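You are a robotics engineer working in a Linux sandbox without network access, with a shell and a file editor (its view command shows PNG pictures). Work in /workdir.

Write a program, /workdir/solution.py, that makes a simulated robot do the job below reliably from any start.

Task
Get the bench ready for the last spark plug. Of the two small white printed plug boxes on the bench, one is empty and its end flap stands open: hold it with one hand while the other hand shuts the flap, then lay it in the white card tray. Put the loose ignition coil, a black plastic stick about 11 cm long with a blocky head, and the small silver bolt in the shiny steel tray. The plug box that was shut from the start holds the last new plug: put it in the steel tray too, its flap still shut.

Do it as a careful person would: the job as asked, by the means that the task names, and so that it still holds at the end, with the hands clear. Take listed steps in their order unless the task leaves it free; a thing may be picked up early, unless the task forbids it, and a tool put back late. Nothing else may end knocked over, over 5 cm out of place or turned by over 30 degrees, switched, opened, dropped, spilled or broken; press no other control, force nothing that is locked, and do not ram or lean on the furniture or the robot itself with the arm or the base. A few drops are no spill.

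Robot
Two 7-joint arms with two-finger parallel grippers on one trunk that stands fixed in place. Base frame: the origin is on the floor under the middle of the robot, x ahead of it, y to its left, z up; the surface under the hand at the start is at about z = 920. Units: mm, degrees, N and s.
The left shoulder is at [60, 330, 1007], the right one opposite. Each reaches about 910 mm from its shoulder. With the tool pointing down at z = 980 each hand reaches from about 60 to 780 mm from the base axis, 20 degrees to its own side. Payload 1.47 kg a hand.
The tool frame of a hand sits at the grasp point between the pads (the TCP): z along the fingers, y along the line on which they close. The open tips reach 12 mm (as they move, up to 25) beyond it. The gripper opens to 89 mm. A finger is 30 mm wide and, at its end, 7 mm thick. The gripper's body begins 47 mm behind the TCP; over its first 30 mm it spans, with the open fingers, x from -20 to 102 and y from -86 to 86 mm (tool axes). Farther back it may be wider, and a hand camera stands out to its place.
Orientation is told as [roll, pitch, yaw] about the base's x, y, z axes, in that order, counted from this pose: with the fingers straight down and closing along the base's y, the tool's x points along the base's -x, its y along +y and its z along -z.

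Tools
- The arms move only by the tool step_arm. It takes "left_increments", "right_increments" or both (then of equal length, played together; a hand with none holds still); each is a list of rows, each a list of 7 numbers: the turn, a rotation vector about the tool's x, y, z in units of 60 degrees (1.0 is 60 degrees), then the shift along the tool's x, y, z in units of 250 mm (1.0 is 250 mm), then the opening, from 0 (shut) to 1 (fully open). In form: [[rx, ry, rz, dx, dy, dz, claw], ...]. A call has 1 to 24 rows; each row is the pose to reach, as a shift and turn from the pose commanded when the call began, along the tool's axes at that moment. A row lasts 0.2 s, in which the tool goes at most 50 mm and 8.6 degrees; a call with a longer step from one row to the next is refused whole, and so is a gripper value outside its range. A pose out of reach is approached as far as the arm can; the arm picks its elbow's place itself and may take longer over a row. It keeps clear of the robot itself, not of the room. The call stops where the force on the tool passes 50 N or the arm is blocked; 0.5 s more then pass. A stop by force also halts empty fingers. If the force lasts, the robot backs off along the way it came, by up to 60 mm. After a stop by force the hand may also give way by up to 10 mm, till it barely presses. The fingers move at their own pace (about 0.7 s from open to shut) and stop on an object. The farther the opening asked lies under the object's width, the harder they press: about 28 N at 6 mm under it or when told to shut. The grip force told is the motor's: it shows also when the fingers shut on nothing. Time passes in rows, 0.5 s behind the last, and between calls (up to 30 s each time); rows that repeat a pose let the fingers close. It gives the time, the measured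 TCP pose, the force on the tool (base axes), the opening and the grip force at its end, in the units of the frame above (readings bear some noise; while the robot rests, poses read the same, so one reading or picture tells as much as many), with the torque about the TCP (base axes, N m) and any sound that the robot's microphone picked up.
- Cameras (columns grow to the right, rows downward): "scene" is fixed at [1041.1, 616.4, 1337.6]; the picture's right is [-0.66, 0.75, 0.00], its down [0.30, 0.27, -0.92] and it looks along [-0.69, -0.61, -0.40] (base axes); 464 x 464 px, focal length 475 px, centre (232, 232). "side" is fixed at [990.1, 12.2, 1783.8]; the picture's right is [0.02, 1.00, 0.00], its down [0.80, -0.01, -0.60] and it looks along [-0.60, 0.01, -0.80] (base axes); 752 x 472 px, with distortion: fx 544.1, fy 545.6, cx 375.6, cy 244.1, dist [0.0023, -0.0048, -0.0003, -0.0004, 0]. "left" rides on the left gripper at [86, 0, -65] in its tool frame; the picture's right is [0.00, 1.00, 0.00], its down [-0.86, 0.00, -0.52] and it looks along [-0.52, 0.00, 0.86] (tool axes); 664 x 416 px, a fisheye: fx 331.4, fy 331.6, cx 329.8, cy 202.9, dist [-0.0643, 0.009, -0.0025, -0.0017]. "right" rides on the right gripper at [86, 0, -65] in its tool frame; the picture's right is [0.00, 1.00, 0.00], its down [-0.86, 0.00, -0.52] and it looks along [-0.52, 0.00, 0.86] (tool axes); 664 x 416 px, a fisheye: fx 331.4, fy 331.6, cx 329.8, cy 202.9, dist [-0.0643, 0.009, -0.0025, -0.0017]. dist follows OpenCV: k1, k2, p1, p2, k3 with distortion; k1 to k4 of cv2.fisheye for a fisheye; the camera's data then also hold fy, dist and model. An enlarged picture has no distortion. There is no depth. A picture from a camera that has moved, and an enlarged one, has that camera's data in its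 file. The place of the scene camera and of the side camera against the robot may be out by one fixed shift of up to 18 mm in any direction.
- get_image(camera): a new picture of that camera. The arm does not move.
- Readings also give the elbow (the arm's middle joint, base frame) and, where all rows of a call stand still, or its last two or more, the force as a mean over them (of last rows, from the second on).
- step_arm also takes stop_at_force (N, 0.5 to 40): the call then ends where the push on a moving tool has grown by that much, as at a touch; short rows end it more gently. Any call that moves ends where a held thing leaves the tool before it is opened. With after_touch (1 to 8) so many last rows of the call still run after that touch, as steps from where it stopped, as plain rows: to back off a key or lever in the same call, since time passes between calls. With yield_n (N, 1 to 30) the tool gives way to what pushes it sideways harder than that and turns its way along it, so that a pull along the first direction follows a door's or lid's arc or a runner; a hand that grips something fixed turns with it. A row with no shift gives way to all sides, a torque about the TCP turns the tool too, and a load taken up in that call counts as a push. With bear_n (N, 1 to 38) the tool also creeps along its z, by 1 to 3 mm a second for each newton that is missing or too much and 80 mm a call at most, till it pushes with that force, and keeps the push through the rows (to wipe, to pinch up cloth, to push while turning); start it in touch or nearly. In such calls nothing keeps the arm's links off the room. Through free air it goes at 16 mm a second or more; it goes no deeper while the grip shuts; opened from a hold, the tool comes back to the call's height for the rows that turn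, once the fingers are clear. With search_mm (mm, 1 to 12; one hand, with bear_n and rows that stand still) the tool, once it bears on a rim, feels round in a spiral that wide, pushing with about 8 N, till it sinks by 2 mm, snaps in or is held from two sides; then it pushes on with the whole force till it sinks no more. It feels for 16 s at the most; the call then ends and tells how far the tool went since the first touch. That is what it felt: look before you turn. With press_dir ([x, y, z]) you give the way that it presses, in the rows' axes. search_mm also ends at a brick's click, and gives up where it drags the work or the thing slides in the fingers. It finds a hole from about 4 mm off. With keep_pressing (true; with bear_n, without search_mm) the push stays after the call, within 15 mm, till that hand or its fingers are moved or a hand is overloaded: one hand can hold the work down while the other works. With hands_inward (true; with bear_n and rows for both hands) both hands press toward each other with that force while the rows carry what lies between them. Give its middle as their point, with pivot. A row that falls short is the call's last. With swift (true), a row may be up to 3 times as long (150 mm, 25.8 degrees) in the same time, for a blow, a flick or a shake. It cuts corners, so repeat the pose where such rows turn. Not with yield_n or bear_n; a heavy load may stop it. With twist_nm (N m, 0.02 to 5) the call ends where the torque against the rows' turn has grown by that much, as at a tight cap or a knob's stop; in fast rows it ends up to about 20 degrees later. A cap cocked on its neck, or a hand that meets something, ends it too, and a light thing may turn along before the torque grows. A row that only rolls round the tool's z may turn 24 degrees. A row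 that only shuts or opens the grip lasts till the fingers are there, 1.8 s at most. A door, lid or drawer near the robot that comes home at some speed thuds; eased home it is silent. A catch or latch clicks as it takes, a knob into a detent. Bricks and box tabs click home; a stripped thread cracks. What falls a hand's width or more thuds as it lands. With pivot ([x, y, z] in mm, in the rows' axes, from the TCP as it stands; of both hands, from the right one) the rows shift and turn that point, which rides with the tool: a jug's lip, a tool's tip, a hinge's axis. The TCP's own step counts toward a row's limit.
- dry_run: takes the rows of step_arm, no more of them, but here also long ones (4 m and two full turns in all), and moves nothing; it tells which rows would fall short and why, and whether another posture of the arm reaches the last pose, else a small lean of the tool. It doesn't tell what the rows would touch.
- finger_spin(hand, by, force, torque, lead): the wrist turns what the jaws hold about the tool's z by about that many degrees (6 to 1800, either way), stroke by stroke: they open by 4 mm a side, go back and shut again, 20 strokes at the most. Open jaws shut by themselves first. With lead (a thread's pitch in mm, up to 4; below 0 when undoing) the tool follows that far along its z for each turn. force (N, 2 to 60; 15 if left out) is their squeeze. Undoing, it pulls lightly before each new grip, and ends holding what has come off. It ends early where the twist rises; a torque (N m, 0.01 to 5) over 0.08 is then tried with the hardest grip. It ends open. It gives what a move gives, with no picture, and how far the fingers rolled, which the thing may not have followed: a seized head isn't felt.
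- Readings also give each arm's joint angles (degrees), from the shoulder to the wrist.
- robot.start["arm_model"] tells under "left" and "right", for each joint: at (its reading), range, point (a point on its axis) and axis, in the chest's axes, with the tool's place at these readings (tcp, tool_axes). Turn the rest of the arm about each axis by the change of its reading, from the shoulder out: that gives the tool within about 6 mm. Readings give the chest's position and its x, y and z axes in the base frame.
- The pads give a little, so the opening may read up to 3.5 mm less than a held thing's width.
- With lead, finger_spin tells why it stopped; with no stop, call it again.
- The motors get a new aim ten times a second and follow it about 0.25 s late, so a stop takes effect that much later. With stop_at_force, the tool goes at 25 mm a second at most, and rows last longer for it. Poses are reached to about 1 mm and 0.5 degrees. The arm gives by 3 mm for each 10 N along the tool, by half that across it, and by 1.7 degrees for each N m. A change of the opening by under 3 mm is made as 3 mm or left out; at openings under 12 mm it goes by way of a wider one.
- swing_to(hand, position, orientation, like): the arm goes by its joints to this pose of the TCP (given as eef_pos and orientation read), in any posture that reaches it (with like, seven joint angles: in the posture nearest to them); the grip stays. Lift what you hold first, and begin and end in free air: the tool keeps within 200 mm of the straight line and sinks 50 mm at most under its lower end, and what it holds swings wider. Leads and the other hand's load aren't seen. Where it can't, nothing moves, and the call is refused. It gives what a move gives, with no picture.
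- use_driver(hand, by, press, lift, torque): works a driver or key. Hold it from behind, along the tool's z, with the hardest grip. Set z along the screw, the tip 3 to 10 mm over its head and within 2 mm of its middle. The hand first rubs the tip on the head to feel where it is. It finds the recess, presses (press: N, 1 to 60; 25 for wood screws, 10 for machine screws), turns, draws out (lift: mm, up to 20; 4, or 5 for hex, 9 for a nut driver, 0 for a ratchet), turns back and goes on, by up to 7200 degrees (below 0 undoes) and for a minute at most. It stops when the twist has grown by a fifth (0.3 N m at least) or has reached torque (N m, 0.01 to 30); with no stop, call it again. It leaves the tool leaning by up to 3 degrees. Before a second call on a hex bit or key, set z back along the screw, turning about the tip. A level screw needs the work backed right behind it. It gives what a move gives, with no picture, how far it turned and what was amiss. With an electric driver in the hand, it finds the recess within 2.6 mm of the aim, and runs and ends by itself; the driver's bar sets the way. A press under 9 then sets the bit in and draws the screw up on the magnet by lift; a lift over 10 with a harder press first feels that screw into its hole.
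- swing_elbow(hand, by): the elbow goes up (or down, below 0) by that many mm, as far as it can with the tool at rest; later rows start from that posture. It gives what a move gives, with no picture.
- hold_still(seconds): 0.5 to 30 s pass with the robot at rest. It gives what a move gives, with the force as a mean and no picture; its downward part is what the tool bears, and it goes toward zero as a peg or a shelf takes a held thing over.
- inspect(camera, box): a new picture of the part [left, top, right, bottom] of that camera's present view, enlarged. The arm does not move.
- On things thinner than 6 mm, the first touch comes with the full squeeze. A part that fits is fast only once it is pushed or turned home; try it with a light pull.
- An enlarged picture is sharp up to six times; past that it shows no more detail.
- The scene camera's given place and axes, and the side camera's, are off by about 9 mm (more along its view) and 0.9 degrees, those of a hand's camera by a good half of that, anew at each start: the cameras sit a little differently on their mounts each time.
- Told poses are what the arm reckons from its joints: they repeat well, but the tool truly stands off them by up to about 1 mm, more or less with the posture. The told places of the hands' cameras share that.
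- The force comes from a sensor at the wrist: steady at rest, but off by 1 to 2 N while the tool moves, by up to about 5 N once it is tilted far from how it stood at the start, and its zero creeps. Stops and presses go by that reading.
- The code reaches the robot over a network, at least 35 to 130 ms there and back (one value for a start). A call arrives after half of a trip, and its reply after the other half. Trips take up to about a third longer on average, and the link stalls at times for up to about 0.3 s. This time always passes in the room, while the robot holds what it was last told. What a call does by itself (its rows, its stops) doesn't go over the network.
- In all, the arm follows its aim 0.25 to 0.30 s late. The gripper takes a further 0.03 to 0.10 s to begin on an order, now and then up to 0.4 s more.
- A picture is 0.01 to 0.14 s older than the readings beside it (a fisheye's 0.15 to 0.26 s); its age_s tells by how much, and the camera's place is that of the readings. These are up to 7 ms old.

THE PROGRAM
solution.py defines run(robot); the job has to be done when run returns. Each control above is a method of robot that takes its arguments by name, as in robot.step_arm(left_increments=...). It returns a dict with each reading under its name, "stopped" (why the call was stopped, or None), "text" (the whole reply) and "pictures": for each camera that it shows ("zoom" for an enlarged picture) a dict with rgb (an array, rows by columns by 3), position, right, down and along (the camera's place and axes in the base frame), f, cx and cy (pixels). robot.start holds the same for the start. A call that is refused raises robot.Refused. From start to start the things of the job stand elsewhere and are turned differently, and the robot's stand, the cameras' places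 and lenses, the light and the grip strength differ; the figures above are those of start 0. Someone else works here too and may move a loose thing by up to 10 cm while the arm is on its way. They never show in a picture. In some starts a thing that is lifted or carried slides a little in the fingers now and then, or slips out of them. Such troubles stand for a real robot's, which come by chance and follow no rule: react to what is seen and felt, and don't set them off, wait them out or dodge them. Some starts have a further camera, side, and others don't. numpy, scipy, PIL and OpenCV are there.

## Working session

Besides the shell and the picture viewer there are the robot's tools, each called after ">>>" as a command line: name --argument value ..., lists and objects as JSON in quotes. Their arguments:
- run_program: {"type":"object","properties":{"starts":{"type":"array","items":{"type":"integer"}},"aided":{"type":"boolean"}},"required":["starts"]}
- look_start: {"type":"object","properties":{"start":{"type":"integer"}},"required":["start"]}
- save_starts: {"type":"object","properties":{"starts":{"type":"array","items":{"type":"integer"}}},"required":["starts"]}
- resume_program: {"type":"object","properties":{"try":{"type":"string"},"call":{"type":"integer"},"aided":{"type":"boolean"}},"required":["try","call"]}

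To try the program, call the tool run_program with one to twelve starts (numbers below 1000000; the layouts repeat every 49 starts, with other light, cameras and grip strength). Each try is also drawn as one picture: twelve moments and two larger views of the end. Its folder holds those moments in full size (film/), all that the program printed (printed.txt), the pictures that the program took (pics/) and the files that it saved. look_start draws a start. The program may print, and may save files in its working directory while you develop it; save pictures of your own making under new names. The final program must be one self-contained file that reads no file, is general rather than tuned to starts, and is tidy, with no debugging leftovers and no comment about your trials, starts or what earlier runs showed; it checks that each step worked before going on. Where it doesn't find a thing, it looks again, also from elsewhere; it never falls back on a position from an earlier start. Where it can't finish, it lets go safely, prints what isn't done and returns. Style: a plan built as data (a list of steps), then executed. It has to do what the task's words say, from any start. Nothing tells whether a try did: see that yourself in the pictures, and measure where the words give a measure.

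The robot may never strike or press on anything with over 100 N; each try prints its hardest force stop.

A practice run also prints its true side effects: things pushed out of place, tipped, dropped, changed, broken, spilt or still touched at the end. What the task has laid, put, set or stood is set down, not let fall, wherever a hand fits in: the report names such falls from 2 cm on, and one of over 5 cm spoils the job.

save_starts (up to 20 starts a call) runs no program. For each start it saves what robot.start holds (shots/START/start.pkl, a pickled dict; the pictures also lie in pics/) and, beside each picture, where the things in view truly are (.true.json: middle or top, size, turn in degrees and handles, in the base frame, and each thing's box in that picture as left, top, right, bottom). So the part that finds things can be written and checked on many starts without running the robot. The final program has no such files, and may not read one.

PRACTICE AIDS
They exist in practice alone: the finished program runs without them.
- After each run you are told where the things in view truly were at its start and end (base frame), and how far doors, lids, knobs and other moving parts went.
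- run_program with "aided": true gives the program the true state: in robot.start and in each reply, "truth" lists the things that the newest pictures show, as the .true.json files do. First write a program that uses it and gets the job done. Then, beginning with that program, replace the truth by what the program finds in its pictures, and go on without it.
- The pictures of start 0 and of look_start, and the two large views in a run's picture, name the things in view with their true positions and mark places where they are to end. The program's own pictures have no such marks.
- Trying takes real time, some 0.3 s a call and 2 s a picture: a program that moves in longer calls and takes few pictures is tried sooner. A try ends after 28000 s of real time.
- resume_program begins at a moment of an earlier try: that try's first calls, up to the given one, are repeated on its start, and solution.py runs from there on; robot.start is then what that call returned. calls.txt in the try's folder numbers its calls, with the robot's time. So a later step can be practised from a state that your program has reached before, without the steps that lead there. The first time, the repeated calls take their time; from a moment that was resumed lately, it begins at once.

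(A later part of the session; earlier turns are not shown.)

>>> run_program --starts '[102,103,104,105,107,108,109,111,112,113,114,115]' --aided true

```text
start 102: the program ran to its end; ended at 247 s after 129 calls; force stops 0; side effects: none; picture: runs/016_start102/film.png
truly, at the start (base frame, mm): number 1 plug box middle [637.0, -143.0, 932.0], turned 113.0 degrees; end flap middle [614.0, -87.0, 953.0], turned to 130.0 degrees (shut 0.0, open 170.0); white card tray middle [389.0, -24.0, 935.0], turned -20.0 degrees; coil bolt middle [355.0, 154.0, 925.0], turned -90.0 degrees; steel parts tray middle [606.0, 305.0, 932.0], turned -71.0 degrees; ignition coil middle [757.0, 339.0, 932.0], turned -82.0 degrees; number 3 plug box middle [700.0, -150.0, 932.0], turned -90.0 degrees; cardboard plug sleeve middle [523.0, -80.0, 927.0], turned -80.0 degrees; cardboard plug sleeve middle [564.0, -154.0, 927.0], turned -150.0 degrees; old number 1 spark plug middle [696.0, 166.0, 927.0], turned 113.0 degrees
truly, at the end (base frame, mm): number 1 plug box middle [386.0, -23.0, 936.0], turned 161.0 degrees; end flap middle [339.0, -7.0, 936.0], turned to 0.0 degrees (shut 0.0, open 170.0); white card tray middle [389.0, -24.0, 935.0], turned -20.0 degrees; coil bolt middle [567.0, 333.0, 929.0], turned -105.0 degrees; steel parts tray middle [606.0, 305.0, 932.0], turned -71.0 degrees; ignition coil middle [612.0, 320.0, 936.0], turned 109.0 degrees; number 3 plug box middle [591.0, 281.0, 936.0], turned -71.0 degrees; blue rag middle [595.0, -535.0, 926.0], its own corners [[523.0, -677.0, 923.0], [528.0, -676.0, 929.0], [530.0, -395.0, 929.0], [526.0, -396.0, 923.0]], 53% lying open; red screwdriver middle [635.0, 565.0, 933.0],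 turned -31.0 degrees
truly, parts that move: end flap turns from 0 (shut) to 170 (open) degrees: 130 at the start, 0 to 130 on the way, 0 at the end; blue ratchet square drive turns from 0 (shut) to 360 (open) degrees: 0 at the start, 0 to 0 on the way, 0 at the end; blue ratchet reverse lever turns from -25 (shut) to 25 (open) degrees: 25 at the start, 25 to 25 on the way, 25 at the end; end flap turns from 0 (shut) to 170 (open) degrees: 130 at the start, 130 to 130 on the way, 130 at the end; end flap turns from 0 (shut) to 170 (open) degrees: 0 at the start, 0 to 0 on the way, 0 at the end; end flap turns from 0 (shut) to 170 (open) degrees: 130 at the start, 130 to 130 on the way, 130 at the end; end flap turns from 0 (shut) to 170 (open) degrees: 130 at the start, 130 to 130 on the way, 130 at the end; end flap turns from 0 (shut) to 170 (open) degrees: 130 at the start, 16.9 to 130 on the way, 16.9 at the end
The bench is ready.

start 103: the program ran to its end; ended at 284 s after 157 calls; force stops 0; side effects: none; picture: runs/016_start103/film.png
truly, at the start (base frame, mm): number 1 plug box middle [469.0, -271.0, 932.0], turned -111.0 degrees; end flap middle [448.0, -328.0, 953.0], turned to 130.0 degrees (shut 0.0, open 170.0); white card tray middle [384.0, 23.0, 935.0], turned -95.0 degrees; coil bolt middle [355.0, 203.0, 925.0], turned -90.0 degrees; steel parts tray middle [401.0, 422.0, 932.0], turned 119.0 degrees; ignition coil middle [757.0, 389.0, 932.0], turned -82.0 degrees; number 3 plug box middle [700.0, -100.0, 932.0], turned -90.0 degrees; cardboard plug sleeve middle [564.0, -104.0, 927.0], turned -150.0 degrees; cardboard plug sleeve middle [523.0, -30.0, 927.0], turned -80.0 degrees; end flap middle [700.0,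 -151.0, 932.0], turned to 0.0 degrees (shut 0.0, open 170.0)
truly, at the end (base frame, mm): number 1 plug box middle [385.0, 20.0, 936.0], turned -96.0 degrees; end flap middle [380.0, -30.0, 936.0], turned to 0.0 degrees (shut 0.0, open 170.0); white card tray middle [384.0, 23.0, 935.0], turned -95.0 degrees; coil bolt middle [453.0, 397.0, 929.0], turned -96.0 degrees; steel parts tray middle [401.0, 422.0, 932.0], turned 119.0 degrees; ignition coil middle [396.0, 406.0, 936.0], turned -62.0 degrees; number 3 plug box middle [412.0, 446.0, 936.0], turned -61.0 degrees; end flap middle [437.0, 402.0, 936.0], turned to 0.0 degrees (shut 0.0, open 170.0); blue rag middle [594.0, -485.0, 926.0], its own corners [[523.0, -627.0, 923.0], [528.0, -626.0, 929.0], [530.0, -345.0, 929.0], [526.0, -346.0, 923.0]], 53% lying open; red screwdriver middle [635.0, 615.0, 933.0], turned -31.0 degrees
truly, parts that move: end flap turns from 0 (shut) to 170 (open) degrees: 130 at the start, 130 to 130 on the way, 130 at the end; end flap turns from 0 (shut) to 170 (open) degrees: 0 at the start, 0 to 0 on the way, 0 at the end; end flap turns from 0 (shut) to 170 (open) degrees: 130 at the start, 0 to 130 on the way, 0 at the end; blue ratchet square drive turns from 0 (shut) to 360 (open) degrees: 0 at the start, 0 to 0 on the way, 0 at the end; blue ratchet reverse lever turns from -25 (shut) to 25 (open) degrees: 25 at the start, 25 to 25 on the way, 25 at the end; end flap turns from 0 (shut) to 170 (open) degrees: 130 at the start, 130 to 130 on the way, 130 at the end; end flap turns from 0 (shut) to 170 (open) degrees: 130 at the start, 130 to 130 on the way, 130 at the end; end flap turns from 0 (shut) to 170 (open) degrees: 130 at the start, 130 to 130 on the way, 130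 at the end
Trying to put the full box in the steel tray: the full box met something on its way down.
The bench is ready.

start 104: the program ran to its end; ended at 236 s after 129 calls; force stops 0; side effects: none; picture: runs/016_start104/film.png
truly, at the start (base frame, mm): number 1 plug box middle [655.0, -240.0, 932.0], turned 120.0 degrees; end flap middle [625.0, -188.0, 953.0], turned to 130.0 degrees (shut 0.0, open 170.0); white card tray middle [309.0, -218.0, 935.0], turned 43.0 degrees; coil bolt middle [305.0, 203.0, 925.0], turned -90.0 degrees; steel parts tray middle [483.0, 297.0, 932.0], turned -176.0 degrees; ignition coil middle [707.0, 389.0, 932.0], turned -82.0 degrees; number 3 plug box middle [650.0, -100.0, 932.0], turned -90.0 degrees; cardboard plug sleeve middle [473.0, -30.0, 927.0], turned -80.0 degrees; blue rag middle [544.0, -485.0, 926.0], its own corners [[473.0, -627.0, 923.0], [478.0, -626.0, 929.0], [480.0, -345.0, 929.0], [476.0, -346.0, 923.0]], 53% lying open; vice jaw middle [192.0, -900.0, 990.0], slid to 0.0 (shut 0.0, open 80.0); cardboard plug sleeve middle [514.0, -104.0, 927.0], turned -150.0 degrees; old number 1 spark plug middle [646.0, 216.0, 927.0], turned 113.0 degrees; old number 2 spark plug middle [660.0, 161.0, 927.0], turned 96.0 degrees; vice screw bar middle [118.0, -900.0, 966.0], turned to 0.0 degrees (shut 0.0, open 200.0); safety goggles middle [560.0, -920.0, 957.0], turned -75.0 degrees; wire brush middle [700.0, -520.0, 940.0], turned -78.0 degrees
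truly, at the end (base frame, mm): number 1 plug box middle [309.0, -220.0, 936.0], turned -137.0 degrees; end flap middle [273.0, -254.0, 936.0], turned to 0.0 degrees (shut 0.0, open 170.0); white card tray middle [309.0, -218.0, 935.0], turned 43.0 degrees; coil bolt middle [439.0, 263.0, 929.0], turned 152.0 degrees; steel parts tray middle [483.0, 297.0, 932.0], turned -176.0 degrees; ignition coil middle [470.0, 308.0, 936.0], turned -177.0 degrees; number 3 plug box middle [499.0, 277.0, 936.0], turned 4.0 degrees; blue rag middle [544.0, -485.0, 926.0], its own corners [[473.0, -627.0, 923.0], [478.0, -626.0, 929.0], [480.0, -345.0, 929.0], [476.0, -346.0, 923.0]], 53% lying open; red screwdriver middle [585.0, 615.0, 933.0], turned -31.0 degrees; end flap middle [550.0, 281.0, 936.0], turned to 0.0 degrees (shut 0.0, open 170.0)
truly, parts that move: end flap turns from 0 (shut) to 170 (open) degrees: 130 at the start, 0 to 130 on the way, 0 at the end; vice jaw slides from 0 (shut) to 80 (open) mm: 0 at the start, 0 to 0 on the way, 0 at the end; vice screw bar turns from 0 (shut) to 200 (open) degrees: 0 at the start, 0 to 0 on the way, 0 at the end; blue ratchet square drive turns from 0 (shut) to 360 (open) degrees: 0 at the start, 0 to 0 on the way, 0 at the end; blue ratchet reverse lever turns from -25 (shut) to 25 (open) degrees: 25 at the start, 25 to 25 on the way, 25 at the end; end flap turns from 0 (shut) to 170 (open) degrees: 130 at the start, 130 to 130 on the way, 130 at the end; end flap turns from 0 (shut) to 170 (open) degrees: 0 at the start, 0 to 0 on the way, 0 at the end; end flap turns from 0 (shut) to 170 (open) degrees: 130 at the start, 130 to 130 on the way, 130 at the end
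The bench is ready.

start 105: the program ran to its end; ended at 231 s after 129 calls; force stops 0; side effects: none; picture: runs/016_start105/film.png
truly, at the start (base frame, mm): number 1 plug box middle [393.0, -237.0, 932.0], turned 164.0 degrees; end flap middle [335.0, -220.0, 953.0], turned to 130.0 degrees (shut 0.0, open 170.0); white card tray middle [319.0, -73.0, 935.0], turned 6.0 degrees; coil bolt middle [305.0, 203.0, 925.0], turned -90.0 degrees; steel parts tray middle [428.0, 350.0, 932.0], turned 98.0 degrees; ignition coil middle [707.0, 389.0, 932.0], turned -82.0 degrees; number 3 plug box middle [650.0, -100.0, 932.0], turned -90.0 degrees; cardboard plug sleeve middle [473.0, -30.0, 927.0], turned -80.0 degrees; cardboard plug sleeve middle [514.0, -104.0, 927.0], turned -150.0 degrees; old number 1 spark plug middle [646.0, 216.0, 927.0], turned 113.0 degrees; old number 2 spark plug middle [660.0, 161.0, 927.0], turned 96.0 degrees; end flap middle [650.0, -150.0, 932.0], turned to 0.0 degrees (shut 0.0, open 170.0)
truly, at the end (base frame, mm): number 1 plug box middle [316.0, -73.0, 936.0], turned -174.0 degrees; end flap middle [266.0, -78.0, 936.0], turned to 0.0 degrees (shut 0.0, open 170.0); white card tray middle [319.0, -73.0, 935.0], turned 6.0 degrees; coil bolt middle [466.0, 308.0, 929.0], turned -115.0 degrees; steel parts tray middle [428.0, 350.0, 932.0], turned 98.0 degrees; ignition coil middle [417.0, 336.0, 936.0], turned -82.0 degrees; number 3 plug box middle [447.0, 368.0, 936.0], turned -82.0 degrees; end flap middle [454.0, 318.0, 936.0], turned to 0.0 degrees (shut 0.0, open 170.0); blue rag middle [544.0, -485.0, 926.0], its own corners [[473.0, -627.0, 923.0], [478.0, -626.0, 929.0], [480.0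, -345.0, 929.0], [476.0, -346.0, 923.0]], 53% lying open; red screwdriver middle [585.0, 615.0, 933.0], turned -31.0 degrees
truly, parts that move: end flap turns from 0 (shut) to 170 (open) degrees: 130 at the start, 130 to 130 on the way, 130 at the end; end flap turns from 0 (shut) to 170 (open) degrees: 0 at the start, 0 to 0 on the way, 0 at the end; end flap turns from 0 (shut) to 170 (open) degrees: 130 at the start, 0 to 130 on the way, 0 at the end; blue ratchet square drive turns from 0 (shut) to 360 (open) degrees: 0 at the start, 0 to 0 on the way, 0 at the end; blue ratchet reverse lever turns from -25 (shut) to 25 (open) degrees: 25 at the start, 25 to 25 on the way, 25 at the end; end flap turns from 0 (shut) to 170 (open) degrees: 130 at the start, 130 to 130 on the way, 130 at the end; end flap turns from 0 (shut) to 170 (open) degrees: 130 at the start, 130 to 130 on the way, 130 at the end; end flap turns from 0 (shut) to 170 (open) degrees: 130 at the start, 130 to 130 on the way, 130 at the end
The bench is ready.

start 107: the program ran to its end; ended at 498 s after 305 calls; force stops 0; side effects: none; picture: runs/016_start107/film.png
truly, at the start (base frame, mm): number 1 plug box middle [627.0, -284.0, 932.0], turned -48.0 degrees; end flap middle [667.0, -329.0, 953.0], turned to 130.0 degrees (shut 0.0, open 170.0); white card tray middle [458.0, -303.0, 935.0], turned -168.0 degrees; coil bolt middle [355.0, 103.0, 925.0], turned -90.0 degrees; steel parts tray middle [485.0, 58.0, 932.0], turned 168.0 degrees; ignition coil middle [757.0, 289.0, 932.0], turned -82.0 degrees; number 3 plug box middle [700.0, -200.0, 932.0], turned -90.0 degrees; cardboard plug sleeve middle [523.0, -130.0, 927.0], turned -80.0 degrees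; cardboard plug sleeve middle [564.0, -204.0, 927.0], turned -150.0 degrees
truly, at the end (base frame, mm): number 1 plug box middle [456.0, -304.0, 936.0], turned -167.0 degrees; end flap middle [406.0, -315.0, 936.0], turned to 0.0 degrees (shut 0.0, open 170.0); white card tray middle [458.0, -303.0, 935.0], turned -168.0 degrees; coil bolt middle [432.0, 36.0, 929.0], turned 134.0 degrees; steel parts tray middle [485.0, 58.0, 932.0], turned 168.0 degrees; ignition coil middle [477.0, 72.0, 936.0], turned 167.0 degrees; number 3 plug box middle [495.0, 34.0, 936.0], turned -12.0 degrees; blue rag middle [594.0, -585.0, 926.0], its own corners [[523.0, -727.0, 923.0], [528.0, -726.0, 929.0], [529.0, -445.0, 929.0], [525.0, -446.0, 923.0]], 53% lying open; red screwdriver middle [635.0, 515.0, 933.0], turned -31.0 degrees
truly, parts that move: end flap turns from 0 (shut) to 170 (open) degrees: 130 at the start, 0 to 130 on the way, 0 at the end; blue ratchet reverse lever turns from -25 (shut) to 25 (open) degrees: 25 at the start, 25 to 25 on the way, 25 at the end; blue ratchet square drive turns from 0 (shut) to 360 (open) degrees: 0 at the start, 0 to 0 on the way, 0 at the end; end flap turns from 0 (shut) to 170 (open) degrees: 130 at the start, 130 to 130 on the way, 130 at the end; end flap turns from 0 (shut) to 170 (open) degrees: 0 at the start, 0 to 0 on the way, 0 at the end; end flap turns from 0 (shut) to 170 (open) degrees: 130 at the start, 130 to 130 on the way, 130 at the end; end flap turns from 0 (shut) to 170 (open) degrees: 130 at the start, 130 to 130 on the way, 130 at the end; end flap turns from 0 (shut) to 170 (open) degrees: 130 at the start, 10.9 to 130 on the way, 10.9 at the end
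Trying to put the bolt in the steel tray: the bolt is no longer where it was.
Trying to put the bolt in the steel tray: the bolt is no longer where it was.
Trying to put the bolt in the steel tray: the bolt is not to be seen on the bench.
Trying to put the bolt in the steel tray: the bolt is not to be seen on the bench.
Trying to put the bolt in the steel tray: the bolt is not to be seen on the bench.
Trying to put the bolt in the steel tray: the bolt is not to be seen on the bench.
The bench is ready.

start 108: the program ran to its end; ended at 275 s after 150 calls; force stops 0; side effects: none; picture: runs/016_start108/film.png
truly, at the start (base frame, mm): number 1 plug box middle [486.0, -284.0, 932.0], turned 15.0 degrees; end flap middle [545.0, -269.0, 953.0], turned to 130.0 degrees (shut 0.0, open 170.0); white card tray middle [408.0, 94.0, 935.0], turned -150.0 degrees; coil bolt middle [355.0, 204.0, 925.0], turned -90.0 degrees; steel parts tray middle [586.0, 332.0, 932.0], turned 165.0 degrees; ignition coil middle [757.0, 389.0, 932.0], turned -82.0 degrees; number 3 plug box middle [700.0, -100.0, 932.0], turned -90.0 degrees; cardboard plug sleeve middle [523.0, -30.0, 927.0], turned -80.0 degrees; cardboard plug sleeve middle [564.0, -104.0, 927.0], turned -150.0 degrees
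truly, at the end (base frame, mm): number 1 plug box middle [406.0, 93.0, 936.0], turned -150.0 degrees; end flap middle [363.0, 68.0, 936.0], turned to 0.0 degrees (shut 0.0, open 170.0); white card tray middle [408.0, 94.0, 935.0], turned -150.0 degrees; coil bolt middle [531.0, 311.0, 929.0], turned 133.0 degrees; steel parts tray middle [586.0, 332.0, 932.0], turned 165.0 degrees; ignition coil middle [581.0, 348.0, 936.0], turned 166.0 degrees; number 3 plug box middle [595.0, 307.0, 936.0], turned -15.0 degrees; blue rag middle [595.0, -485.0, 926.0], its own corners [[523.0, -627.0, 923.0], [528.0, -626.0, 929.0], [530.0, -345.0, 929.0], [526.0, -346.0, 923.0]], 53% lying open; red screwdriver middle [635.0, 615.0, 933.0], turned -31.0 degrees
truly, parts that move: end flap turns from 0 (shut) to 170 (open) degrees: 130 at the start, 0 to 130 on the way, 0 at the end; blue ratchet square drive turns from 0 (shut) to 360 (open) degrees: 0 at the start, 0 to 0 on the way, 0 at the end; blue ratchet reverse lever turns from -25 (shut) to 25 (open) degrees: 25 at the start, 25 to 25 on the way, 25 at the end; end flap turns from 0 (shut) to 170 (open) degrees: 130 at the start, 130 to 130 on the way, 130 at the end; end flap turns from 0 (shut) to 170 (open) degrees: 0 at the start, 0 to 0 on the way, 0 at the end; end flap turns from 0 (shut) to 170 (open) degrees: 130 at the start, 130 to 130 on the way, 130 at the end; end flap turns from 0 (shut) to 170 (open) degrees: 130 at the start, 130 to 130 on the way, 130 at the end; end flap turns from 0 (shut) to 170 (open) degrees: 130 at the start, 130 to 130 on the way, 130 at the end
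Trying to put the full box in the steel tray: the full box met something on its way down.
The bench is ready.

start 109: the program ran to its end; ended at 286 s after 153 calls; force stops 0; side effects: none; picture: runs/016_start109/film.png
truly, at the start (base frame, mm): number 1 plug box middle [545.0, -244.0, 932.0], turned 15.0 degrees; end flap middle [603.0, -228.0, 953.0], turned to 130.0 degrees (shut 0.0, open 170.0); white card tray middle [366.0, -67.0, 935.0], turned -30.0 degrees; coil bolt middle [405.0, 153.0, 925.0], turned -90.0 degrees; steel parts tray middle [611.0, 228.0, 932.0], turned -73.0 degrees; ignition coil middle [807.0, 339.0, 932.0], turned -82.0 degrees; number 3 plug box middle [750.0, -150.0, 932.0], turned -90.0 degrees; cardboard plug sleeve middle [573.0, -80.0, 927.0], turned -80.0 degrees; cardboard plug sleeve middle [614.0, -154.0, 927.0], turned -150.0 degrees; old number 1 spark plug middle [746.0, 166.0, 927.0], turned 113.0 degrees; old number 2 spark plug middle [760.0, 111.0, 927.0], turned 96.0 degrees
truly, at the end (base frame, mm): number 1 plug box middle [365.0, -67.0, 936.0], turned 150.0 degrees; end flap middle [322.0, -42.0, 936.0], turned to 0.0 degrees (shut 0.0, open 170.0); white card tray middle [366.0, -67.0, 935.0], turned -30.0 degrees; coil bolt middle [573.0, 252.0, 929.0], turned -103.0 degrees; steel parts tray middle [611.0, 228.0, 932.0], turned -73.0 degrees; ignition coil middle [618.0, 242.0, 936.0], turned 110.0 degrees; number 3 plug box middle [597.0, 212.0, 940.0], turned 106.0 degrees; blue rag middle [644.0, -535.0, 926.0], its own corners [[573.0, -677.0, 923.0], [578.0, -676.0, 929.0], [580.0, -395.0, 929.0], [575.0, -396.0, 923.0]], 53% lying open; end flap middle [583.0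, 260.0, 942.0], turned to -0.0 degrees (shut 0.0, open 170.0)
truly, parts that move: end flap turns from 0 (shut) to 170 (open) degrees: 130 at the start, 0 to 130 on the way, 0 at the end; end flap turns from 0 (shut) to 170 (open) degrees: 130 at the start, 130 to 130 on the way, 130 at the end; end flap turns from 0 (shut) to 170 (open) degrees: 0 at the start, 0 to 0 on the way, 0 at the end; blue ratchet reverse lever turns from -25 (shut) to 25 (open) degrees: 25 at the start, 25 to 25 on the way, 25 at the end; blue ratchet square drive turns from 0 (shut) to 360 (open) degrees: 0 at the start, 0 to 0 on the way, 0 at the end; end flap turns from 0 (shut) to 170 (open) degrees: 130 at the start, 130 to 130 on the way, 130 at the end; end flap turns from 0 (shut) to 170 (open) degrees: 130 at the start, 130 to 130 on the way, 130 at the end; end flap turns from 0 (shut) to 170 (open) degrees: 130 at the start, 130 to 130 on the way, 130 at the end
The bench is ready.

start 111: the program ran to its end; ended at 308 s after 172 calls; force stops 0; side effects: none; picture: runs/016_start111/film.png
truly, at the start (base frame, mm): number 1 plug box middle [403.0, -326.0, 932.0], turned 142.0 degrees; end flap middle [355.0, -289.0, 953.0], turned to 130.0 degrees (shut 0.0, open 170.0); white card tray middle [305.0, -175.0, 935.0], turned 176.0 degrees; coil bolt middle [305.0, 103.0, 925.0], turned -90.0 degrees; steel parts tray middle [490.0, 261.0, 932.0], turned -89.0 degrees; ignition coil middle [707.0, 289.0, 932.0], turned -82.0 degrees; number 3 plug box middle [650.0, -200.0, 932.0], turned -90.0 degrees; cardboard plug sleeve middle [473.0, -130.0, 927.0], turned -80.0 degrees; cardboard plug sleeve middle [514.0, -204.0, 927.0], turned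 -150.0 degrees; old number 1 spark plug middle [646.0, 116.0, 927.0], turned 113.0 degrees; old number 2 spark plug middle [660.0, 61.0, 927.0], turned 96.0 degrees; end flap middle [650.0, -250.0, 932.0], turned to 0.0 degrees (shut 0.0, open 170.0)
truly, at the end (base frame, mm): number 1 plug box middle [303.0, -175.0, 936.0], turned 176.0 degrees; end flap middle [253.0, -171.0, 936.0], turned to 0.0 degrees (shut 0.0, open 170.0); white card tray middle [305.0, -175.0, 935.0], turned 176.0 degrees; coil bolt middle [522.0, 213.0, 929.0], turned -122.0 degrees; steel parts tray middle [490.0, 261.0, 932.0], turned -89.0 degrees; ignition coil middle [478.0, 245.0, 936.0], turned -89.0 degrees; number 3 plug box middle [510.0, 276.0, 936.0], turned -89.0 degrees; blue rag middle [544.0, -585.0, 926.0], its own corners [[473.0, -727.0, 923.0], [478.0, -726.0, 929.0], [479.0, -445.0, 929.0], [475.0, -446.0, 923.0]], 53% lying open; red screwdriver middle [585.0, 515.0, 933.0], turned -31.0 degrees; end flap middle [511.0, 226.0, 936.0], turned to 0.0 degrees (shut 0.0, open 170.0); short extension bar middle [615.0, 679.0, 928.0], turned -90.0 degrees
truly, parts that move: end flap turns from 0 (shut) to 170 (open) degrees: 130 at the start, 130 to 130 on the way, 130 at the end; end flap turns from 0 (shut) to 170 (open) degrees: 0 at the start, 0 to 0 on the way, 0 at the end; end flap turns from 0 (shut) to 170 (open) degrees: 130 at the start, 0 to 130 on the way, 0 at the end; blue ratchet reverse lever turns from -25 (shut) to 25 (open) degrees: 25 at the start, 25 to 25 on the way, 25 at the end; blue ratchet square drive turns from 0 (shut) to 360 (open) degrees: 0 at the start, 0 to 0 on the way, 0 at the end; end flap turns from 0 (shut) to 170 (open) degrees: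 130 at the start, 130 to 130 on the way, 130 at the end; end flap turns from 0 (shut) to 170 (open) degrees: 130 at the start, 130 to 130 on the way, 130 at the end; end flap turns from 0 (shut) to 170 (open) degrees: 130 at the start, 130 to 130 on the way, 130 at the end
Trying to shut the flap of the empty box: the empty box is no longer where it was.
Trying to put the full box in the steel tray: the full box met something on its way down.
The bench is ready.

start 112: the program ran to its end; ended at 259 s after 134 calls; force stops 0; side effects: none; picture: runs/016_start112/film.png
truly, at the start (base frame, mm): number 1 plug box middle [526.0, -287.0, 932.0], turned -91.0 degrees; end flap middle [524.0, -348.0, 953.0], turned to 130.0 degrees (shut 0.0, open 170.0); white card tray middle [334.0, -132.0, 935.0], turned 40.0 degrees; coil bolt middle [355.0, 153.0, 925.0], turned -90.0 degrees; steel parts tray middle [489.0, 279.0, 932.0], turned 67.0 degrees; ignition coil middle [757.0, 339.0, 932.0], turned -82.0 degrees; number 3 plug box middle [700.0, -150.0, 932.0], turned -90.0 degrees; cardboard plug sleeve middle [523.0, -80.0, 927.0], turned -80.0 degrees; cardboard plug sleeve middle [564.0, -154.0, 927.0], turned -150.0 degrees; old number 1 spark plug middle [696.0, 166.0, 927.0], turned 113.0 degrees; old number 2 spark plug middle [710.0, 111.0, 927.0], turned 96.0 degrees
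truly, at the end (base frame, mm): number 1 plug box middle [332.0, -135.0, 936.0], turned -140.0 degrees; end flap middle [293.0, -167.0, 936.0], turned to 0.0 degrees (shut 0.0, open 170.0); white card tray middle [334.0, -132.0, 935.0], turned 40.0 degrees; coil bolt middle [500.0, 223.0, 929.0], turned -146.0 degrees; steel parts tray middle [489.0, 279.0, 932.0], turned 67.0 degrees; ignition coil middle [473.0, 275.0, 936.0], turned -114.0 degrees; number 3 plug box middle [516.0, 284.0, 936.0], turned -113.0 degrees; blue rag middle [594.0, -535.0, 926.0], its own corners [[523.0, -677.0, 923.0], [528.0, -676.0, 929.0], [530.0, -395.0, 929.0], [525.0, -396.0, 923.0]], 53% lying open; end flap middle [496.0, 238.0, 936.0], turned to 0.0 degrees (shut 0.0, open 170.0); red screwdriver middle [635.0, 565.0, 933.0], turned -31.0 degrees
truly, parts that move: end flap turns from 0 (shut) to 170 (open) degrees: 130 at the start, 0 to 130 on the way, 0 at the end; blue ratchet square drive turns from 0 (shut) to 360 (open) degrees: 0 at the start, 0 to 0 on the way, 0 at the end; end flap turns from 0 (shut) to 170 (open) degrees: 130 at the start, 130 to 130 on the way, 130 at the end; end flap turns from 0 (shut) to 170 (open) degrees: 0 at the start, 0 to 0 on the way, 0 at the end; blue ratchet reverse lever turns from -25 (shut) to 25 (open) degrees: 25 at the start, 25 to 25 on the way, 25 at the end; end flap turns from 0 (shut) to 170 (open) degrees: 130 at the start, 130 to 130 on the way, 130 at the end; end flap turns from 0 (shut) to 170 (open) degrees: 130 at the start, 130 to 130 on the way, 130 at the end; end flap turns from 0 (shut) to 170 (open) degrees: 130 at the start, 130 to 130 on the way, 130 at the end
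The bench is ready.

start 113: the program ran to its end; ended at 349 s after 199 calls; force stops 0; side effects: none; picture: runs/016_start113/film.png
truly, at the start (base frame, mm): number 1 plug box middle [422.0, -446.0, 932.0], turned -120.0 degrees; end flap middle [391.0, -498.0, 953.0], turned to 130.0 degrees (shut 0.0, open 170.0); white card tray middle [417.0, -234.0, 935.0], turned -155.0 degrees; coil bolt middle [355.0, 103.0, 925.0], turned -90.0 degrees; steel parts tray middle [485.0, 123.0, 932.0], turned 69.0 degrees; ignition coil middle [757.0, 289.0, 932.0], turned -82.0 degrees; number 3 plug box middle [700.0, -200.0, 932.0], turned -90.0 degrees; cardboard plug sleeve middle [523.0, -130.0, 927.0], turned -80.0 degrees; cardboard plug sleeve middle [564.0, -204.0, 927.0], turned -150.0 degrees; old number 1 spark plug middle [696.0, 116.0, 927.0], turned 113.0 degrees; old number 2 spark plug middle [710.0, 61.0, 927.0], turned 96.0 degrees; blue rag middle [594.0, -585.0, 926.0], its own corners [[523.0, -727.0, 923.0], [528.0, -726.0, 929.0], [529.0, -445.0, 929.0], [525.0, -446.0, 923.0]], 53% lying open; end flap middle [700.0, -251.0, 932.0], turned to 0.0 degrees (shut 0.0, open 170.0)
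truly, at the end (base frame, mm): number 1 plug box middle [416.0, -234.0, 936.0], turned -155.0 degrees; end flap middle [370.0, -255.0, 936.0], turned to 0.0 degrees (shut 0.0, open 170.0); white card tray middle [417.0, -234.0, 935.0], turned -155.0 degrees; coil bolt middle [500.0, 68.0, 929.0], turned -144.0 degrees; steel parts tray middle [485.0, 123.0, 932.0], turned 69.0 degrees; ignition coil middle [468.0, 113.0, 936.0], turned -112.0 degrees; number 3 plug box middle [510.0, 129.0, 936.0], turned 69.0 degrees; blue rag middle [594.0, -585.0, 926.0], its own corners [[523.0, -727.0, 923.0], [528.0, -726.0, 929.0], [529.0, -445.0, 929.0], [525.0, -446.0, 923.0]], 53% lying open; red screwdriver middle [635.0, 515.0, 933.0], turned -31.0 degrees
truly, parts that move: end flap turns from 0 (shut) to 170 (open) degrees: 130 at the start, 130 to 130 on the way, 130 at the end; end flap turns from 0 (shut) to 170 (open) degrees: 0 at the start, 0 to 0 on the way, 0 at the end; end flap turns from 0 (shut) to 170 (open) degrees: 130 at the start, 0 to 130 on the way, 0 at the end; blue ratchet reverse lever turns from -25 (shut) to 25 (open) degrees: 25 at the start, 25 to 25 on the way, 25 at the end; blue ratchet square drive turns from 0 (shut) to 360 (open) degrees: 0 at the start, 0 to 0 on the way, 0 at the end; end flap turns from 0 (shut) to 170 (open) degrees: 130 at the start, 130 to 130 on the way, 130 at the end; end flap turns from 0 (shut) to 170 (open) degrees: 130 at the start, 130 to 130 on the way, 130 at the end; end flap turns from 0 (shut) to 170 (open) degrees: 130 at the start, 130 to 130 on the way, 130 at the end
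Trying to lay the empty box in the card tray: the empty box is not between the fingers.
Trying to put the coil in the steel tray: the coil is not between the fingers.
Trying to put the bolt in the steel tray: the bolt is no longer where it was.
The bench is ready.

start 114: the program ran to its end; ended at 299 s after 157 calls; force stops 0; side effects: none; picture: runs/016_start114/film.png
truly, at the start (base frame, mm): number 1 plug box middle [447.0, -288.0, 932.0], turned -22.0 degrees; end flap middle [503.0, -311.0, 953.0], turned to 130.0 degrees (shut 0.0, open 170.0); white card tray middle [475.0, 142.0, 935.0], turned 95.0 degrees; coil bolt middle [355.0, 203.0, 925.0], turned -90.0 degrees; steel parts tray middle [592.0, 343.0, 932.0], turned 109.0 degrees; ignition coil middle [757.0, 389.0, 932.0], turned -82.0 degrees; number 3 plug box middle [700.0, -100.0, 932.0], turned -90.0 degrees; cardboard plug sleeve middle [564.0, -104.0, 927.0], turned -150.0 degrees; cardboard plug sleeve middle [523.0, -30.0, 927.0], turned -80.0 degrees
truly, at the end (base frame, mm): number 1 plug box middle [476.0, 138.0, 936.0], turned -85.0 degrees; end flap middle [481.0, 88.0, 936.0], turned to 0.0 degrees (shut 0.0, open 170.0); white card tray middle [475.0, 142.0, 935.0], turned 95.0 degrees; coil bolt middle [639.0, 309.0, 929.0], turned -105.0 degrees; steel parts tray middle [592.0, 343.0, 932.0], turned 109.0 degrees; ignition coil middle [584.0, 328.0, 936.0], turned -71.0 degrees; number 3 plug box middle [606.0, 364.0, 936.0], turned -71.0 degrees; blue rag middle [594.0, -485.0, 926.0], its own corners [[523.0, -627.0, 923.0], [528.0, -626.0, 929.0], [530.0, -345.0, 929.0], [526.0, -346.0, 923.0]], 53% lying open; red screwdriver middle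 [635.0, 615.0, 933.0], turned -31.0 degrees; end flap middle [623.0, 317.0, 936.0], turned to 0.0 degrees (shut 0.0, open 170.0)
truly, parts that move: end flap turns from 0 (shut) to 170 (open) degrees: 130 at the start, 0 to 130 on the way, 0 at the end; blue ratchet square drive turns from 0 (shut) to 360 (open) degrees: 0 at the start, 0 to 0 on the way, 0 at the end; blue ratchet reverse lever turns from -25 (shut) to 25 (open) degrees: 25 at the start, 25 to 25 on the way, 25 at the end; end flap turns from 0 (shut) to 170 (open) degrees: 130 at the start, 130 to 130 on the way, 130 at the end; end flap turns from 0 (shut) to 170 (open) degrees: 0 at the start, 0 to 0 on the way, 0 at the end; end flap turns from 0 (shut) to 170 (open) degrees: 130 at the start, 130 to 130 on the way, 130 at the end; end flap turns from 0 (shut) to 170 (open) degrees: 130 at the start, 130 to 130 on the way, 130 at the end; end flap turns from 0 (shut) to 170 (open) degrees: 130 at the start, 130 to 130 on the way, 130 at the end
Trying to put the full box in the steel tray: the full box met something on its way down.
The bench is ready.

start 115: the program ran to its end; ended at 268 s after 143 calls; force stops 0; side effects: none; picture: runs/016_start115/film.png
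truly, at the start (base frame, mm): number 1 plug box middle [637.0, -283.0, 932.0], turned 86.0 degrees; end flap middle [641.0, -223.0, 953.0], turned to 130.0 degrees (shut 0.0, open 170.0); white card tray middle [332.0, -52.0, 935.0], turned 1.0 degrees; coil bolt middle [355.0, 154.0, 925.0], turned -90.0 degrees; steel parts tray middle [485.0, 199.0, 932.0], turned -50.0 degrees; ignition coil middle [757.0, 339.0, 932.0], turned -82.0 degrees; number 3 plug box middle [700.0, -150.0, 932.0], turned -90.0 degrees; cardboard plug sleeve middle [523.0, -80.0, 927.0], turned -80.0 degrees; cardboard plug sleeve middle [564.0, -154.0, 927.0], turned -150.0 degrees; old number 1 spark plug middle [696.0, 166.0, 927.0], turned 113.0 degrees; old number 2 spark plug middle [710.0, 111.0, 927.0], turned 96.0 degrees
truly, at the end (base frame, mm): number 1 plug box middle [329.0, -53.0, 936.0], turned -179.0 degrees; end flap middle [279.0, -54.0, 936.0], turned to 0.0 degrees (shut 0.0, open 170.0); white card tray middle [332.0, -52.0, 935.0], turned 1.0 degrees; coil bolt middle [433.0, 216.0, 929.0], turned 99.0 degrees; steel parts tray middle [485.0, 199.0, 932.0], turned -50.0 degrees; ignition coil middle [487.0, 215.0, 936.0], turned 131.0 degrees; number 3 plug box middle [479.0, 174.0, 936.0], turned -49.0 degrees; blue rag middle [595.0, -535.0, 926.0], its own corners [[523.0, -677.0, 923.0], [528.0, -676.0, 929.0], [530.0, -395.0, 929.0], [526.0, -396.0, 923.0]], 53% lying open; red screwdriver middle [635.0, 565.0, 933.0], turned -31.0 degrees
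truly, parts that move: end flap turns from 0 (shut) to 170 (open) degrees: 130 at the start, 0 to 130 on the way, 0 at the end; blue ratchet square drive turns from 0 (shut) to 360 (open) degrees: 0 at the start, 0 to 0 on the way, 0 at the end; end flap turns from 0 (shut) to 170 (open) degrees: 130 at the start, 130 to 130 on the way, 130 at the end; end flap turns from 0 (shut) to 170 (open) degrees: 0 at the start, 0 to 0 on the way, 0 at the end; blue ratchet reverse lever turns from -25 (shut) to 25 (open) degrees: 25 at the start, 25 to 25 on the way, 25 at the end; end flap turns from 0 (shut) to 170 (open) degrees: 130 at the start, 130 to 130 on the way, 130 at the end; end flap turns from 0 (shut) to 170 (open) degrees: 130 at the start, 130 to 130 on the way, 130 at the end; end flap turns from 0 (shut) to 170 (open) degrees: 130 at the start, 130 to 130 on the way, 130 at the end
The bench is ready.
```

```bash
cd /workdir && for s in 103 108 111 114 109; do echo "#### $s"; dev/L 016_start$s 0 400 a | grep -B9 -A1 -m1 'met something on' | cut -c1-215; done; echo; dev/L 016_start109 0 400 | grep -A22 'put the coil' | cut -c1-200 | grep -v grasp
```

```text
#### 103
[114 213.2]    step_ l 5 [688.8, -75.1, 998.1] q [28, 49, 2, 46, 13, 69, -65] gap 24.5 15.8 F [0.1, 0.3, -0.4]  
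[115 218.8]    step_ l 20 [413.9, 438.9, 998] q [0, -24, -25, 136, 11, 65, -90] gap 24.5 15.8 F [0.2, 0.4, -0.7]  
[116 219.6]    step_ l 1 [398.8, 465, 998.1] q [-2, -25, -28, 135, 9, 66, -92] gap 24.5 15.9 F [-0.1, 0.6, -0.2]  
[118 220.7] held full box nominal 0.29 (402.6,458.3,977.0 h-61) fit 0.35 M0.18  e0.35 m-0.00 in0.72 ar0.08 seen0.63 (410.3,444.4,986.5 h-61 pitch19 roll0)  true [403, 458, 978] y-61.0 t0
[118 220.7] spot steel tray M0.76* e0.80 m0.00 in1.00 ar0.24 seen0.65 (400,424.2,920.0 h119) true [401, 422, 932] y119.0 t0 [[0.76]] ['coil', 'bolt'] 0.3s
[118 220.7] set_down full box tool (407.4,454.1,956.7 h-61 pitch20 roll0) thing (411,447.5,936.0 h-61)
[119 222.2]    step_ l 1 [400.4, 467.2, 998.5] q [-2, -24, -28, 135, 10, 66, -92] gap 24.5 15.7 F [0, 0.2, -0.6]  
[120 224.6]    step_ l 20 [404.9, 459.2, 977.6] q [-1, -23, -28, 137, 11, 63, -93] gap 24.5 15.5 F [0, 0.5, -0.3] STOP row 9 (left hand): the force on the tool changed by as much 
[121 225.6]    step_ l 2 [398.9, 467.3, 998.4] q [-2, -24, -28, 135, 9, 67, -92] gap 24.5 15.5 F [0.1, 0.4, -0.7]  
[121 225.6] PRINT Trying to put the full box in the steel tray: the full box met something on its way down.
[121 225.6] ===== put the full box in the steel tray
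#### 108
[108 207.1]    step_ l 3 [696.8, -88.4, 953.2] q [24, 48, 6, 58, 23, 55, -74] gap 27.3 0.6 F [0, 0.6, 0.2]  
[109 208.1]    step_ l 1 [696.8, -88.4, 953.5] q [24, 48, 6, 58, 23, 55, -74] gap 24.3 18.7 F [0.1, 0.5, 0.7]  
[110 209.8]    step_ l 5 [689.7, -61.4, 998.9] q [22, 42, 6, 61, 23, 59, -75] gap 24.3 17.9 F [-0.2, 0.6, -0.5]  
[111 213.6]    step_ l 14 [559.3, 315.7, 997.6] q [8, -13, -7, 137, 14, 27, -26] gap 24.3 18.2 F [-0.3, 0.5, -0.8]  
[113 214.7] held full box nominal 0.32 (571.3,312.4,976.8 h-15) fit 0.38 M0.16  e0.32 m0.26 in0.57 ar0.02 seen0.46 (569.7,312.9,986.0 h-15 pitch20 roll0)  true [571, 312, 975] y-16.0 t2
[113 214.7] spot steel tray M0.74* e0.78 m0.00 in1.00 ar0.19 seen0.60 (586.1,331.7,920.0 h164) true [586, 332, 932] y165.0 t0 [[0.74]] ['coil', 'bolt'] 0.3s
[113 214.7] set_down full box tool (583,310.8,957.2 h-16 pitch30 roll0) thing (594.8,307.5,936.0 h-16)
[114 217.8]    step_ l 20 [575, 312.6, 978.1] q [9, -8, -8, 135, 16, 24, -28] gap 24.3 18.8 F [0, 0.7, 0.2] STOP row 10 (left hand): the force on the tool changed by as muc 
[115 219.1]    step_ l 3 [559.5, 317, 997.9] q [8, -13, -8, 136, 14, 28, -26] gap 24.3 17.9 F [0.1, 0.4, -0.7]  
[115 219.1] PRINT Trying to put the full box in the steel tray: the full box met something on its way down.
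[115 219.1] ===== put the full box in the steel tray
#### 111
[118 209.1]    step_ r 1 [650.9, -212.5, 950.6] q [-2, 26, 3, 90, 31, 67, -101] gap 24.0 15.5 F [0.8, 0.7, -0.4]  
[119 210.7]    step_ r 5 [650.8, -239.1, 996.9] q [-4, 24, 3, 84, 30, 75, -100] gap 24.0 15.7 F [1, 0.8, -1.6]  
[120 215]    step_ r 17 [511.3, 242.5, 995.6] q [38, 37, 12, 71, 17, 52, -52] gap 24.0 15.8 F [0.3, 0.9, -1.3]  
[122 216.1] held full box nominal 0.05 (511.4,252.8,977.1 h-89) fit 0.60 M0.45* e0.47 m0.53 in0.72 ar0.02 seen0.50 (511.1,265.7,986.4 h-89 pitch7 roll0) TAKEN true [511, 254, 974] y-89.0 t0
[122 216.1] spot steel tray M0.76* e0.80 m0.00 in1.00 ar0.20 seen0.40 (491.2,260.4,920.0 h91) true [490, 261, 932] y-89.0 t0 [[0.76]] ['coil', 'bolt'] 0.3s
[122 216.1] set_down full box tool (512.4,251.3,942.4 h91 pitch37 roll-0) thing (511.9,275.8,936.0 h-89)
[123 217.3]    step_ r 1 [509.7, 214.3, 992.8] q [31, 30, 17, 84, 26, 44, -63] gap 24.0 15.6 F [0.4, 1.4, -1.4]  
[124 219.1]    step_ r 20 [513.6, 222.2, 982.7] q [32, 32, 17, 83, 25, 43, -62] gap 24.0 15.9 F [1.4, 1, -0.5] STOP row 6 (right hand): the force on the tool changed by as muc 
[125 220.1]    step_ r 2 [512.6, 213.3, 993.8] q [31, 30, 18, 84, 26, 43, -63] gap 24.0 15.6 F [1, 1.3, -1.8]  
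[125 220.1] PRINT Trying to put the full box in the steel tray: the full box met something on its way down.
[125 220.1] ===== put the full box in the steel tray
#### 114
[113 217.7]    step_ l 1 [695.6, -87.8, 954.3] q [24, 48, 7, 59, 22, 55, -74] gap 24.3 13.9 F [-1.1, 0.5, 2.5]  
[114 219.4]    step_ l 5 [688.7, -61, 998.6] q [22, 41, 7, 62, 22, 58, -75] gap 24.3 13.8 F [-0.3, -0.4, -0.9]  
[115 223.4]    step_ l 16 [597.4, 399, 1000.2] q [-11, 12, -9, 101, 34, 71, -103] gap 24.3 13.4 F [-0.1, -0.1, -0.7]  
[117 224.5] held full box nominal 0.23 (601.5,387.3,978.9 h-71) fit 0.32 M0.11  e0.30 m0.07 in0.69 ar0.12 seen0.44 (600.9,389.1,984.0 h-71 pitch16 roll0)  true [602, 387, 979] y-71.0 t0
[117 224.5] spot steel tray M0.78* e0.81 m0.00 in1.00 ar0.17 seen0.72 (590.8,343.3,920.0 h109) true [592, 343, 932] y109.0 t0 [[0.78]] ['coil', 'bolt'] 0.3s
[117 224.5] set_down full box tool (601.7,375.9,957.2 h-71 pitch30 roll0) thing (605.7,364.3,936.0 h-71)
[118 225.9]    step_ l 1 [593.4, 398.4, 998.8] q [-11, 11, -9, 102, 34, 70, -103] gap 24.3 13.6 F [0, -0.2, -0.3]  
[119 228.6]    step_ l 20 [599.4, 383.6, 977.7] q [-10, 12, -8, 104, 34, 67, -103] gap 24.3 13.6 F [-0.3, -0.1, -0.6] STOP row 10 (left hand): the force on the tool changed by as muc 
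[120 229.9]    step_ l 3 [593.7, 399.3, 998.6] q [-12, 11, -8, 102, 34, 71, -104] gap 24.3 14.0 F [0, -0.4, -0.9]  
[120 229.9] PRINT Trying to put the full box in the steel tray: the full box met something on its way down.
[120 229.9] ===== put the full box in the steel tray
#### 109

[ 58 119.4] ===== put the coil in the steel tray
[ 63 128.9] spot coil M0.66* e0.68 m0.36 in0.78 ar0.00 seen1.00 (798.3,337.1,932.0 h100) true [807, 339, 932] y-82.0 t89 [[0.66, -0.19]]  0.5s
[ 66 132.1] spot coil M0.64* e0.71 m0.19 in0.81 ar0.04 seen1.00 (798.5,336.5,932.0 h99) true [807, 339, 932] y-82.0 t89 [[0.64, -0.13]]  0.5s
[ 74 148.7] held coil nominal 0.58 (628.7,245.7,977.3 h-73) fit 0.68 M0.65* e0.68 m0.00 in0.97 ar0.02 seen0.41 (628.8,245.4,979.3 h-73 pitch-8 roll0)  true [620, 242, 974] y23.0 t88
[ 74 148.7] spot steel tray M0.76* e0.81 m0.00 in0.99 ar0.19 seen0.69 (610.7,228.1,920.0 h107) true [611, 228, 932] y-73.0 t0 [[0.76]]  0.3s
[ 74 148.7] set_down coil tool (629.7,243.2,955.1 h-73) thing (628.8,246,935.5 h-73)
[ 81 159.4] spot steel tray M0.79* e0.81 m0.00 in1.00 ar0.07 seen1.00 (610.6,227.9,920.0 h107) true [611, 228, 932] y-73.0 t0 [[0.79]] ['coil'] 0.2s
[ 81 159.4] spot coil M0.73* e0.70 m0.20 in0.98 ar0.01 seen1.00 (625.1,246.8,935.5 h-69) true [618, 242, 936] y110.0 t89 [[]]  0.3s
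[ 81 159.4] ===== put the bolt in the steel tray
[ 84 164.8] spot bolt M0.63* e0.63 m0.00 in1.00 ar0.00 seen1.00 (405.7,153.3,924.5 h34) true [405, 153, 925] y-90.0 t81 [[0.63]]  0.3s
[ 87 168.4] spot bolt M0.67* e0.70 m0.00 in0.95 ar0.00 seen1.00 (404.6,152.9,924.5 h35) true [405, 153, 925] y-90.0 t81 [[0.67]]  0.3s
[ 94 178.8] held bolt nominal 0.61 (571.9,252.8,969.9 h17) fit 0.68 M0.60* e0.68 m0.00 in1.00 ar0.07 seen0.69 (574.7,253.7,967.1 h17 pitch-13 roll0)  true [573, 253, 970] y-110.0 t81
[ 94 178.8] spot steel tray M0.82* e0.84 m0.00 in1.00 ar0.08 seen0.86 (610.6,227.6,920.0 h107) true [611, 228, 932] y-73.0 t0 [[0.82]] ['coil'] 0.3s
[ 94 178.8] set_down bolt tool (568,250.7,950.4 h17) thing (571.9,251.9,928.0 h17)
[101 190.1] spot steel tray M0.83* e0.83 m0.00 in1.00 ar0.02 seen1.00 (611,227.8,920.0 h107) true [611, 228, 932] y-73.0 t0 [[0.83]] ['coil', 'bolt'] 0.3s
[101 190.1] spot bolt M0.31  e0.38 m0.00 in1.00 ar0.06 seen1.00 (573,252.3,928.0 h16) true [573, 252, 929] y-107.0 t81 [[]]  0.4s
[101 190.1] ===== put the full box in the steel tray
[105 198.7] spot full box M0.87* e0.70 m0.83 in0.94 ar0.00 seen1.00 (749.7,-151.9,932.5 h-90) true [750, -150, 932] y-90.0 t0 [[0.87, -0.03, -0.11]]  0.5s
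```

```bash
cd /workdir && grep -h 'identify bolt' runs/016_*/log.txt | cut -c1-200; grep -h 'mouth' runs/016_*/log.txt | cut -c1-30 | tr '\n' ' '; grep -c click runs/016_*/log.txt | tr '\n' ' '; grep -h TEXT runs/016_*/log.txt | cut -c1-250
```

```text
[ 26  39.9] identify bolt M0.61* e0.62 m0.00 in0.98 ar0.00 seen1.00 (355.5,154.8,924.5 h33 pitch0 roll0) true [355.0, 154.0, 925.0] y-90.0 t81 [[0.61, 0.31, 0.23, 0.07, -0.37]] 1.6s
[ 26  39.5] identify bolt M0.64* e0.65 m0.00 in0.97 ar0.00 seen1.00 (355.9,204.2,924.5 h32 pitch0 roll0) true [355.0, 203.0, 925.0] y-90.0 t81 [[0.64, 0.52, 0.21, -0.09, -0.1]] 1.6s
[ 26  40.1] identify bolt M0.66* e0.67 m0.00 in0.98 ar0.00 seen1.00 (305.4,204.1,924.5 h32 pitch0 roll0) true [305.0, 203.0, 925.0] y-90.0 t81 [[0.66, 0.32, 0.28, 0.23, -0.07]] 1.7s
[ 26  38.6] identify bolt M0.69* e0.70 m0.00 in0.99 ar0.00 seen1.00 (304.8,204.9,924.5 h31 pitch0 roll0) true [305.0, 203.0, 925.0] y-90.0 t81 [[0.69, 0.37, 0.29, -0.06, -0.07]] 1.6s
[ 26  41.1] identify bolt M0.54* e0.67 m0.00 in0.96 ar0.10 seen1.00 (871.3,650.1,924.5 h86 pitch0 roll0) true [355.0, 103.0, 925.0] y-90.0 t81 [[0.54, 0.33, 0.23, 0.22, 0.16]] 1.4s
[118 212.6] identify bolt M0.42* e0.64 m0.00 in0.97 ar0.17 seen1.00 (869.8,621.4,924.5 h80 pitch0 roll0) true [355.0, 103.0, 925.0] y-90.0 t81 [[0.42, 0.31, 0.24, 0.18, -0.14]] 1.7s
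[156 268.5] identify bolt NOT SEEN true [355.0, 103.0, 925.0] y-90.0 t81 [[0.38, 0.28, 0.19, -0.12, -0.12]] 1.6s
[182 305.9] identify bolt NOT SEEN true [355.0, 103.0, 925.0] y-90.0 t81 [[0.32, 0.26, 0.25, 0.21, 0.06]] 1.6s
[202 335.6] identify bolt NOT SEEN true [355.0, 103.0, 925.0] y-90.0 t81 [[0.33, 0.28, 0.21, 0.15, -0.08]] 1.4s
[228 372.9] identify bolt NOT SEEN true [355.0, 103.0, 925.0] y-90.0 t81 [[0.34, 0.26, 0.19, 0.15, 0.08]] 1.0s
[254 409.9] identify bolt M0.55* e0.57 m0.00 in0.95 ar0.00 seen1.00 (355.8,103.6,924.5 h34 pitch0 roll0) true [355.0, 103.0, 925.0] y-90.0 t81 [[0.55, 0.37, 0.25, 0.19, 0.12]] 1.4s
[ 26  39.9] identify bolt M0.62* e0.63 m0.00 in0.98 ar0.00 seen1.00 (354.8,204.5,924.5 h31 pitch0 roll0) true [355.0, 204.0, 925.0] y-90.0 t81 [[0.62, 0.54, 0.2, -0.08, -0.09]] 1.6s
[ 26  38.1] identify bolt M0.57* e0.58 m0.00 in0.99 ar0.00 seen1.00 (405.8,154.3,924.5 h32 pitch0 roll0) true [405.0, 153.0, 925.0] y-90.0 t81 [[0.57, 0.24, 0.22, 0.2, -0.03]] 1.5s
[ 26  39.6] identify bolt M0.64* e0.66 m0.00 in0.97 ar0.00 seen1.00 (306.1,104.3,924.5 h33 pitch0 roll0) true [305.0, 103.0, 925.0] y-90.0 t81 [[0.64, 0.31, 0.26, 0.17, -0.28]] 1.6s
[ 26  42.7] identify bolt M0.65* e0.67 m0.00 in0.97 ar0.00 seen1.00 (355.8,154.7,924.5 h33 pitch0 roll0) true [355.0, 153.0, 925.0] y-90.0 t81 [[0.65, 0.38, 0.37, 0.27, -0.06]] 1.6s
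[ 26  42.4] identify bolt M0.68* e0.70 m0.00 in1.00 ar0.02 seen1.00 (872.2,646.3,924.5 h85 pitch0 roll0) true [355.0, 103.0, 925.0] y-90.0 t81 [[0.68, 0.51, 0.38, 0.3, 0.27]] 1.5s
[147 256.2] identify bolt M0.62* e0.63 m0.00 in0.97 ar0.00 seen1.00 (354.7,103.3,924.5 h33 pitch0 roll0) true [355.0, 103.0, 925.0] y-90.0 t81 [[0.62, 0.27, 0.23, 0.2, -0.09]] 1.7s
[ 26  42.9] identify bolt M0.63* e0.65 m0.00 in0.97 ar0.00 seen1.00 (355.5,205.2,924.5 h32 pitch0 roll0) true [355.0, 203.0, 925.0] y-90.0 t81 [[0.63, 0.18, 0.17, 0.07, -0.06]] 1.7s
[ 26  38.9] identify bolt M0.65* e0.66 m0.00 in0.98 ar0.00 seen1.00 (354.3,154.2,924.5 h32 pitch0 roll0) true [355.0, 154.0, 925.0] y-90.0 t81 [[0.65, 0.36, 0.3, 0.25, 0.12]] 1.6s
[ 48 102.7] mouth 0.00 [(-0.0, [ 49 104.9] mouth 0.00 [(-0.0, [ 48 102.2] mouth 0.00 [(-0.0, [ 48 100.6] mouth 0.00 [(16.3, [ 49 108.1] mouth 0.00 [(130.0 [ 48 105.7] mouth 0.00 [(-0.0, [ 48 104.0] mouth 0.00 [(-0.0, [ 56 109.2] mouth 0.00 [(15.0, [ 49 110.2] mouth 0.00 [(-0.0, [ 49 108.2] mouth 0.00 [(130.0 [ 49 111.7] mouth 0.00 [(-0.0, [ 48 104.0] mouth 0.00 [(-0.0, runs/016_start102/log.txt:1 runs/016_start103/log.txt:1 runs/016_start104/log.txt:1 runs/016_start105/log.txt:1 runs/016_start107/log.txt:1 runs/016_start108/log.txt:1 runs/016_start109/log.txt:1 runs/016_start111/log.txt:1 runs/016_start112/log.txt:1 runs/016_start113/log.txt:1 runs/016_start114/log.txt:1 runs/016_start115/log.txt:1 
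```

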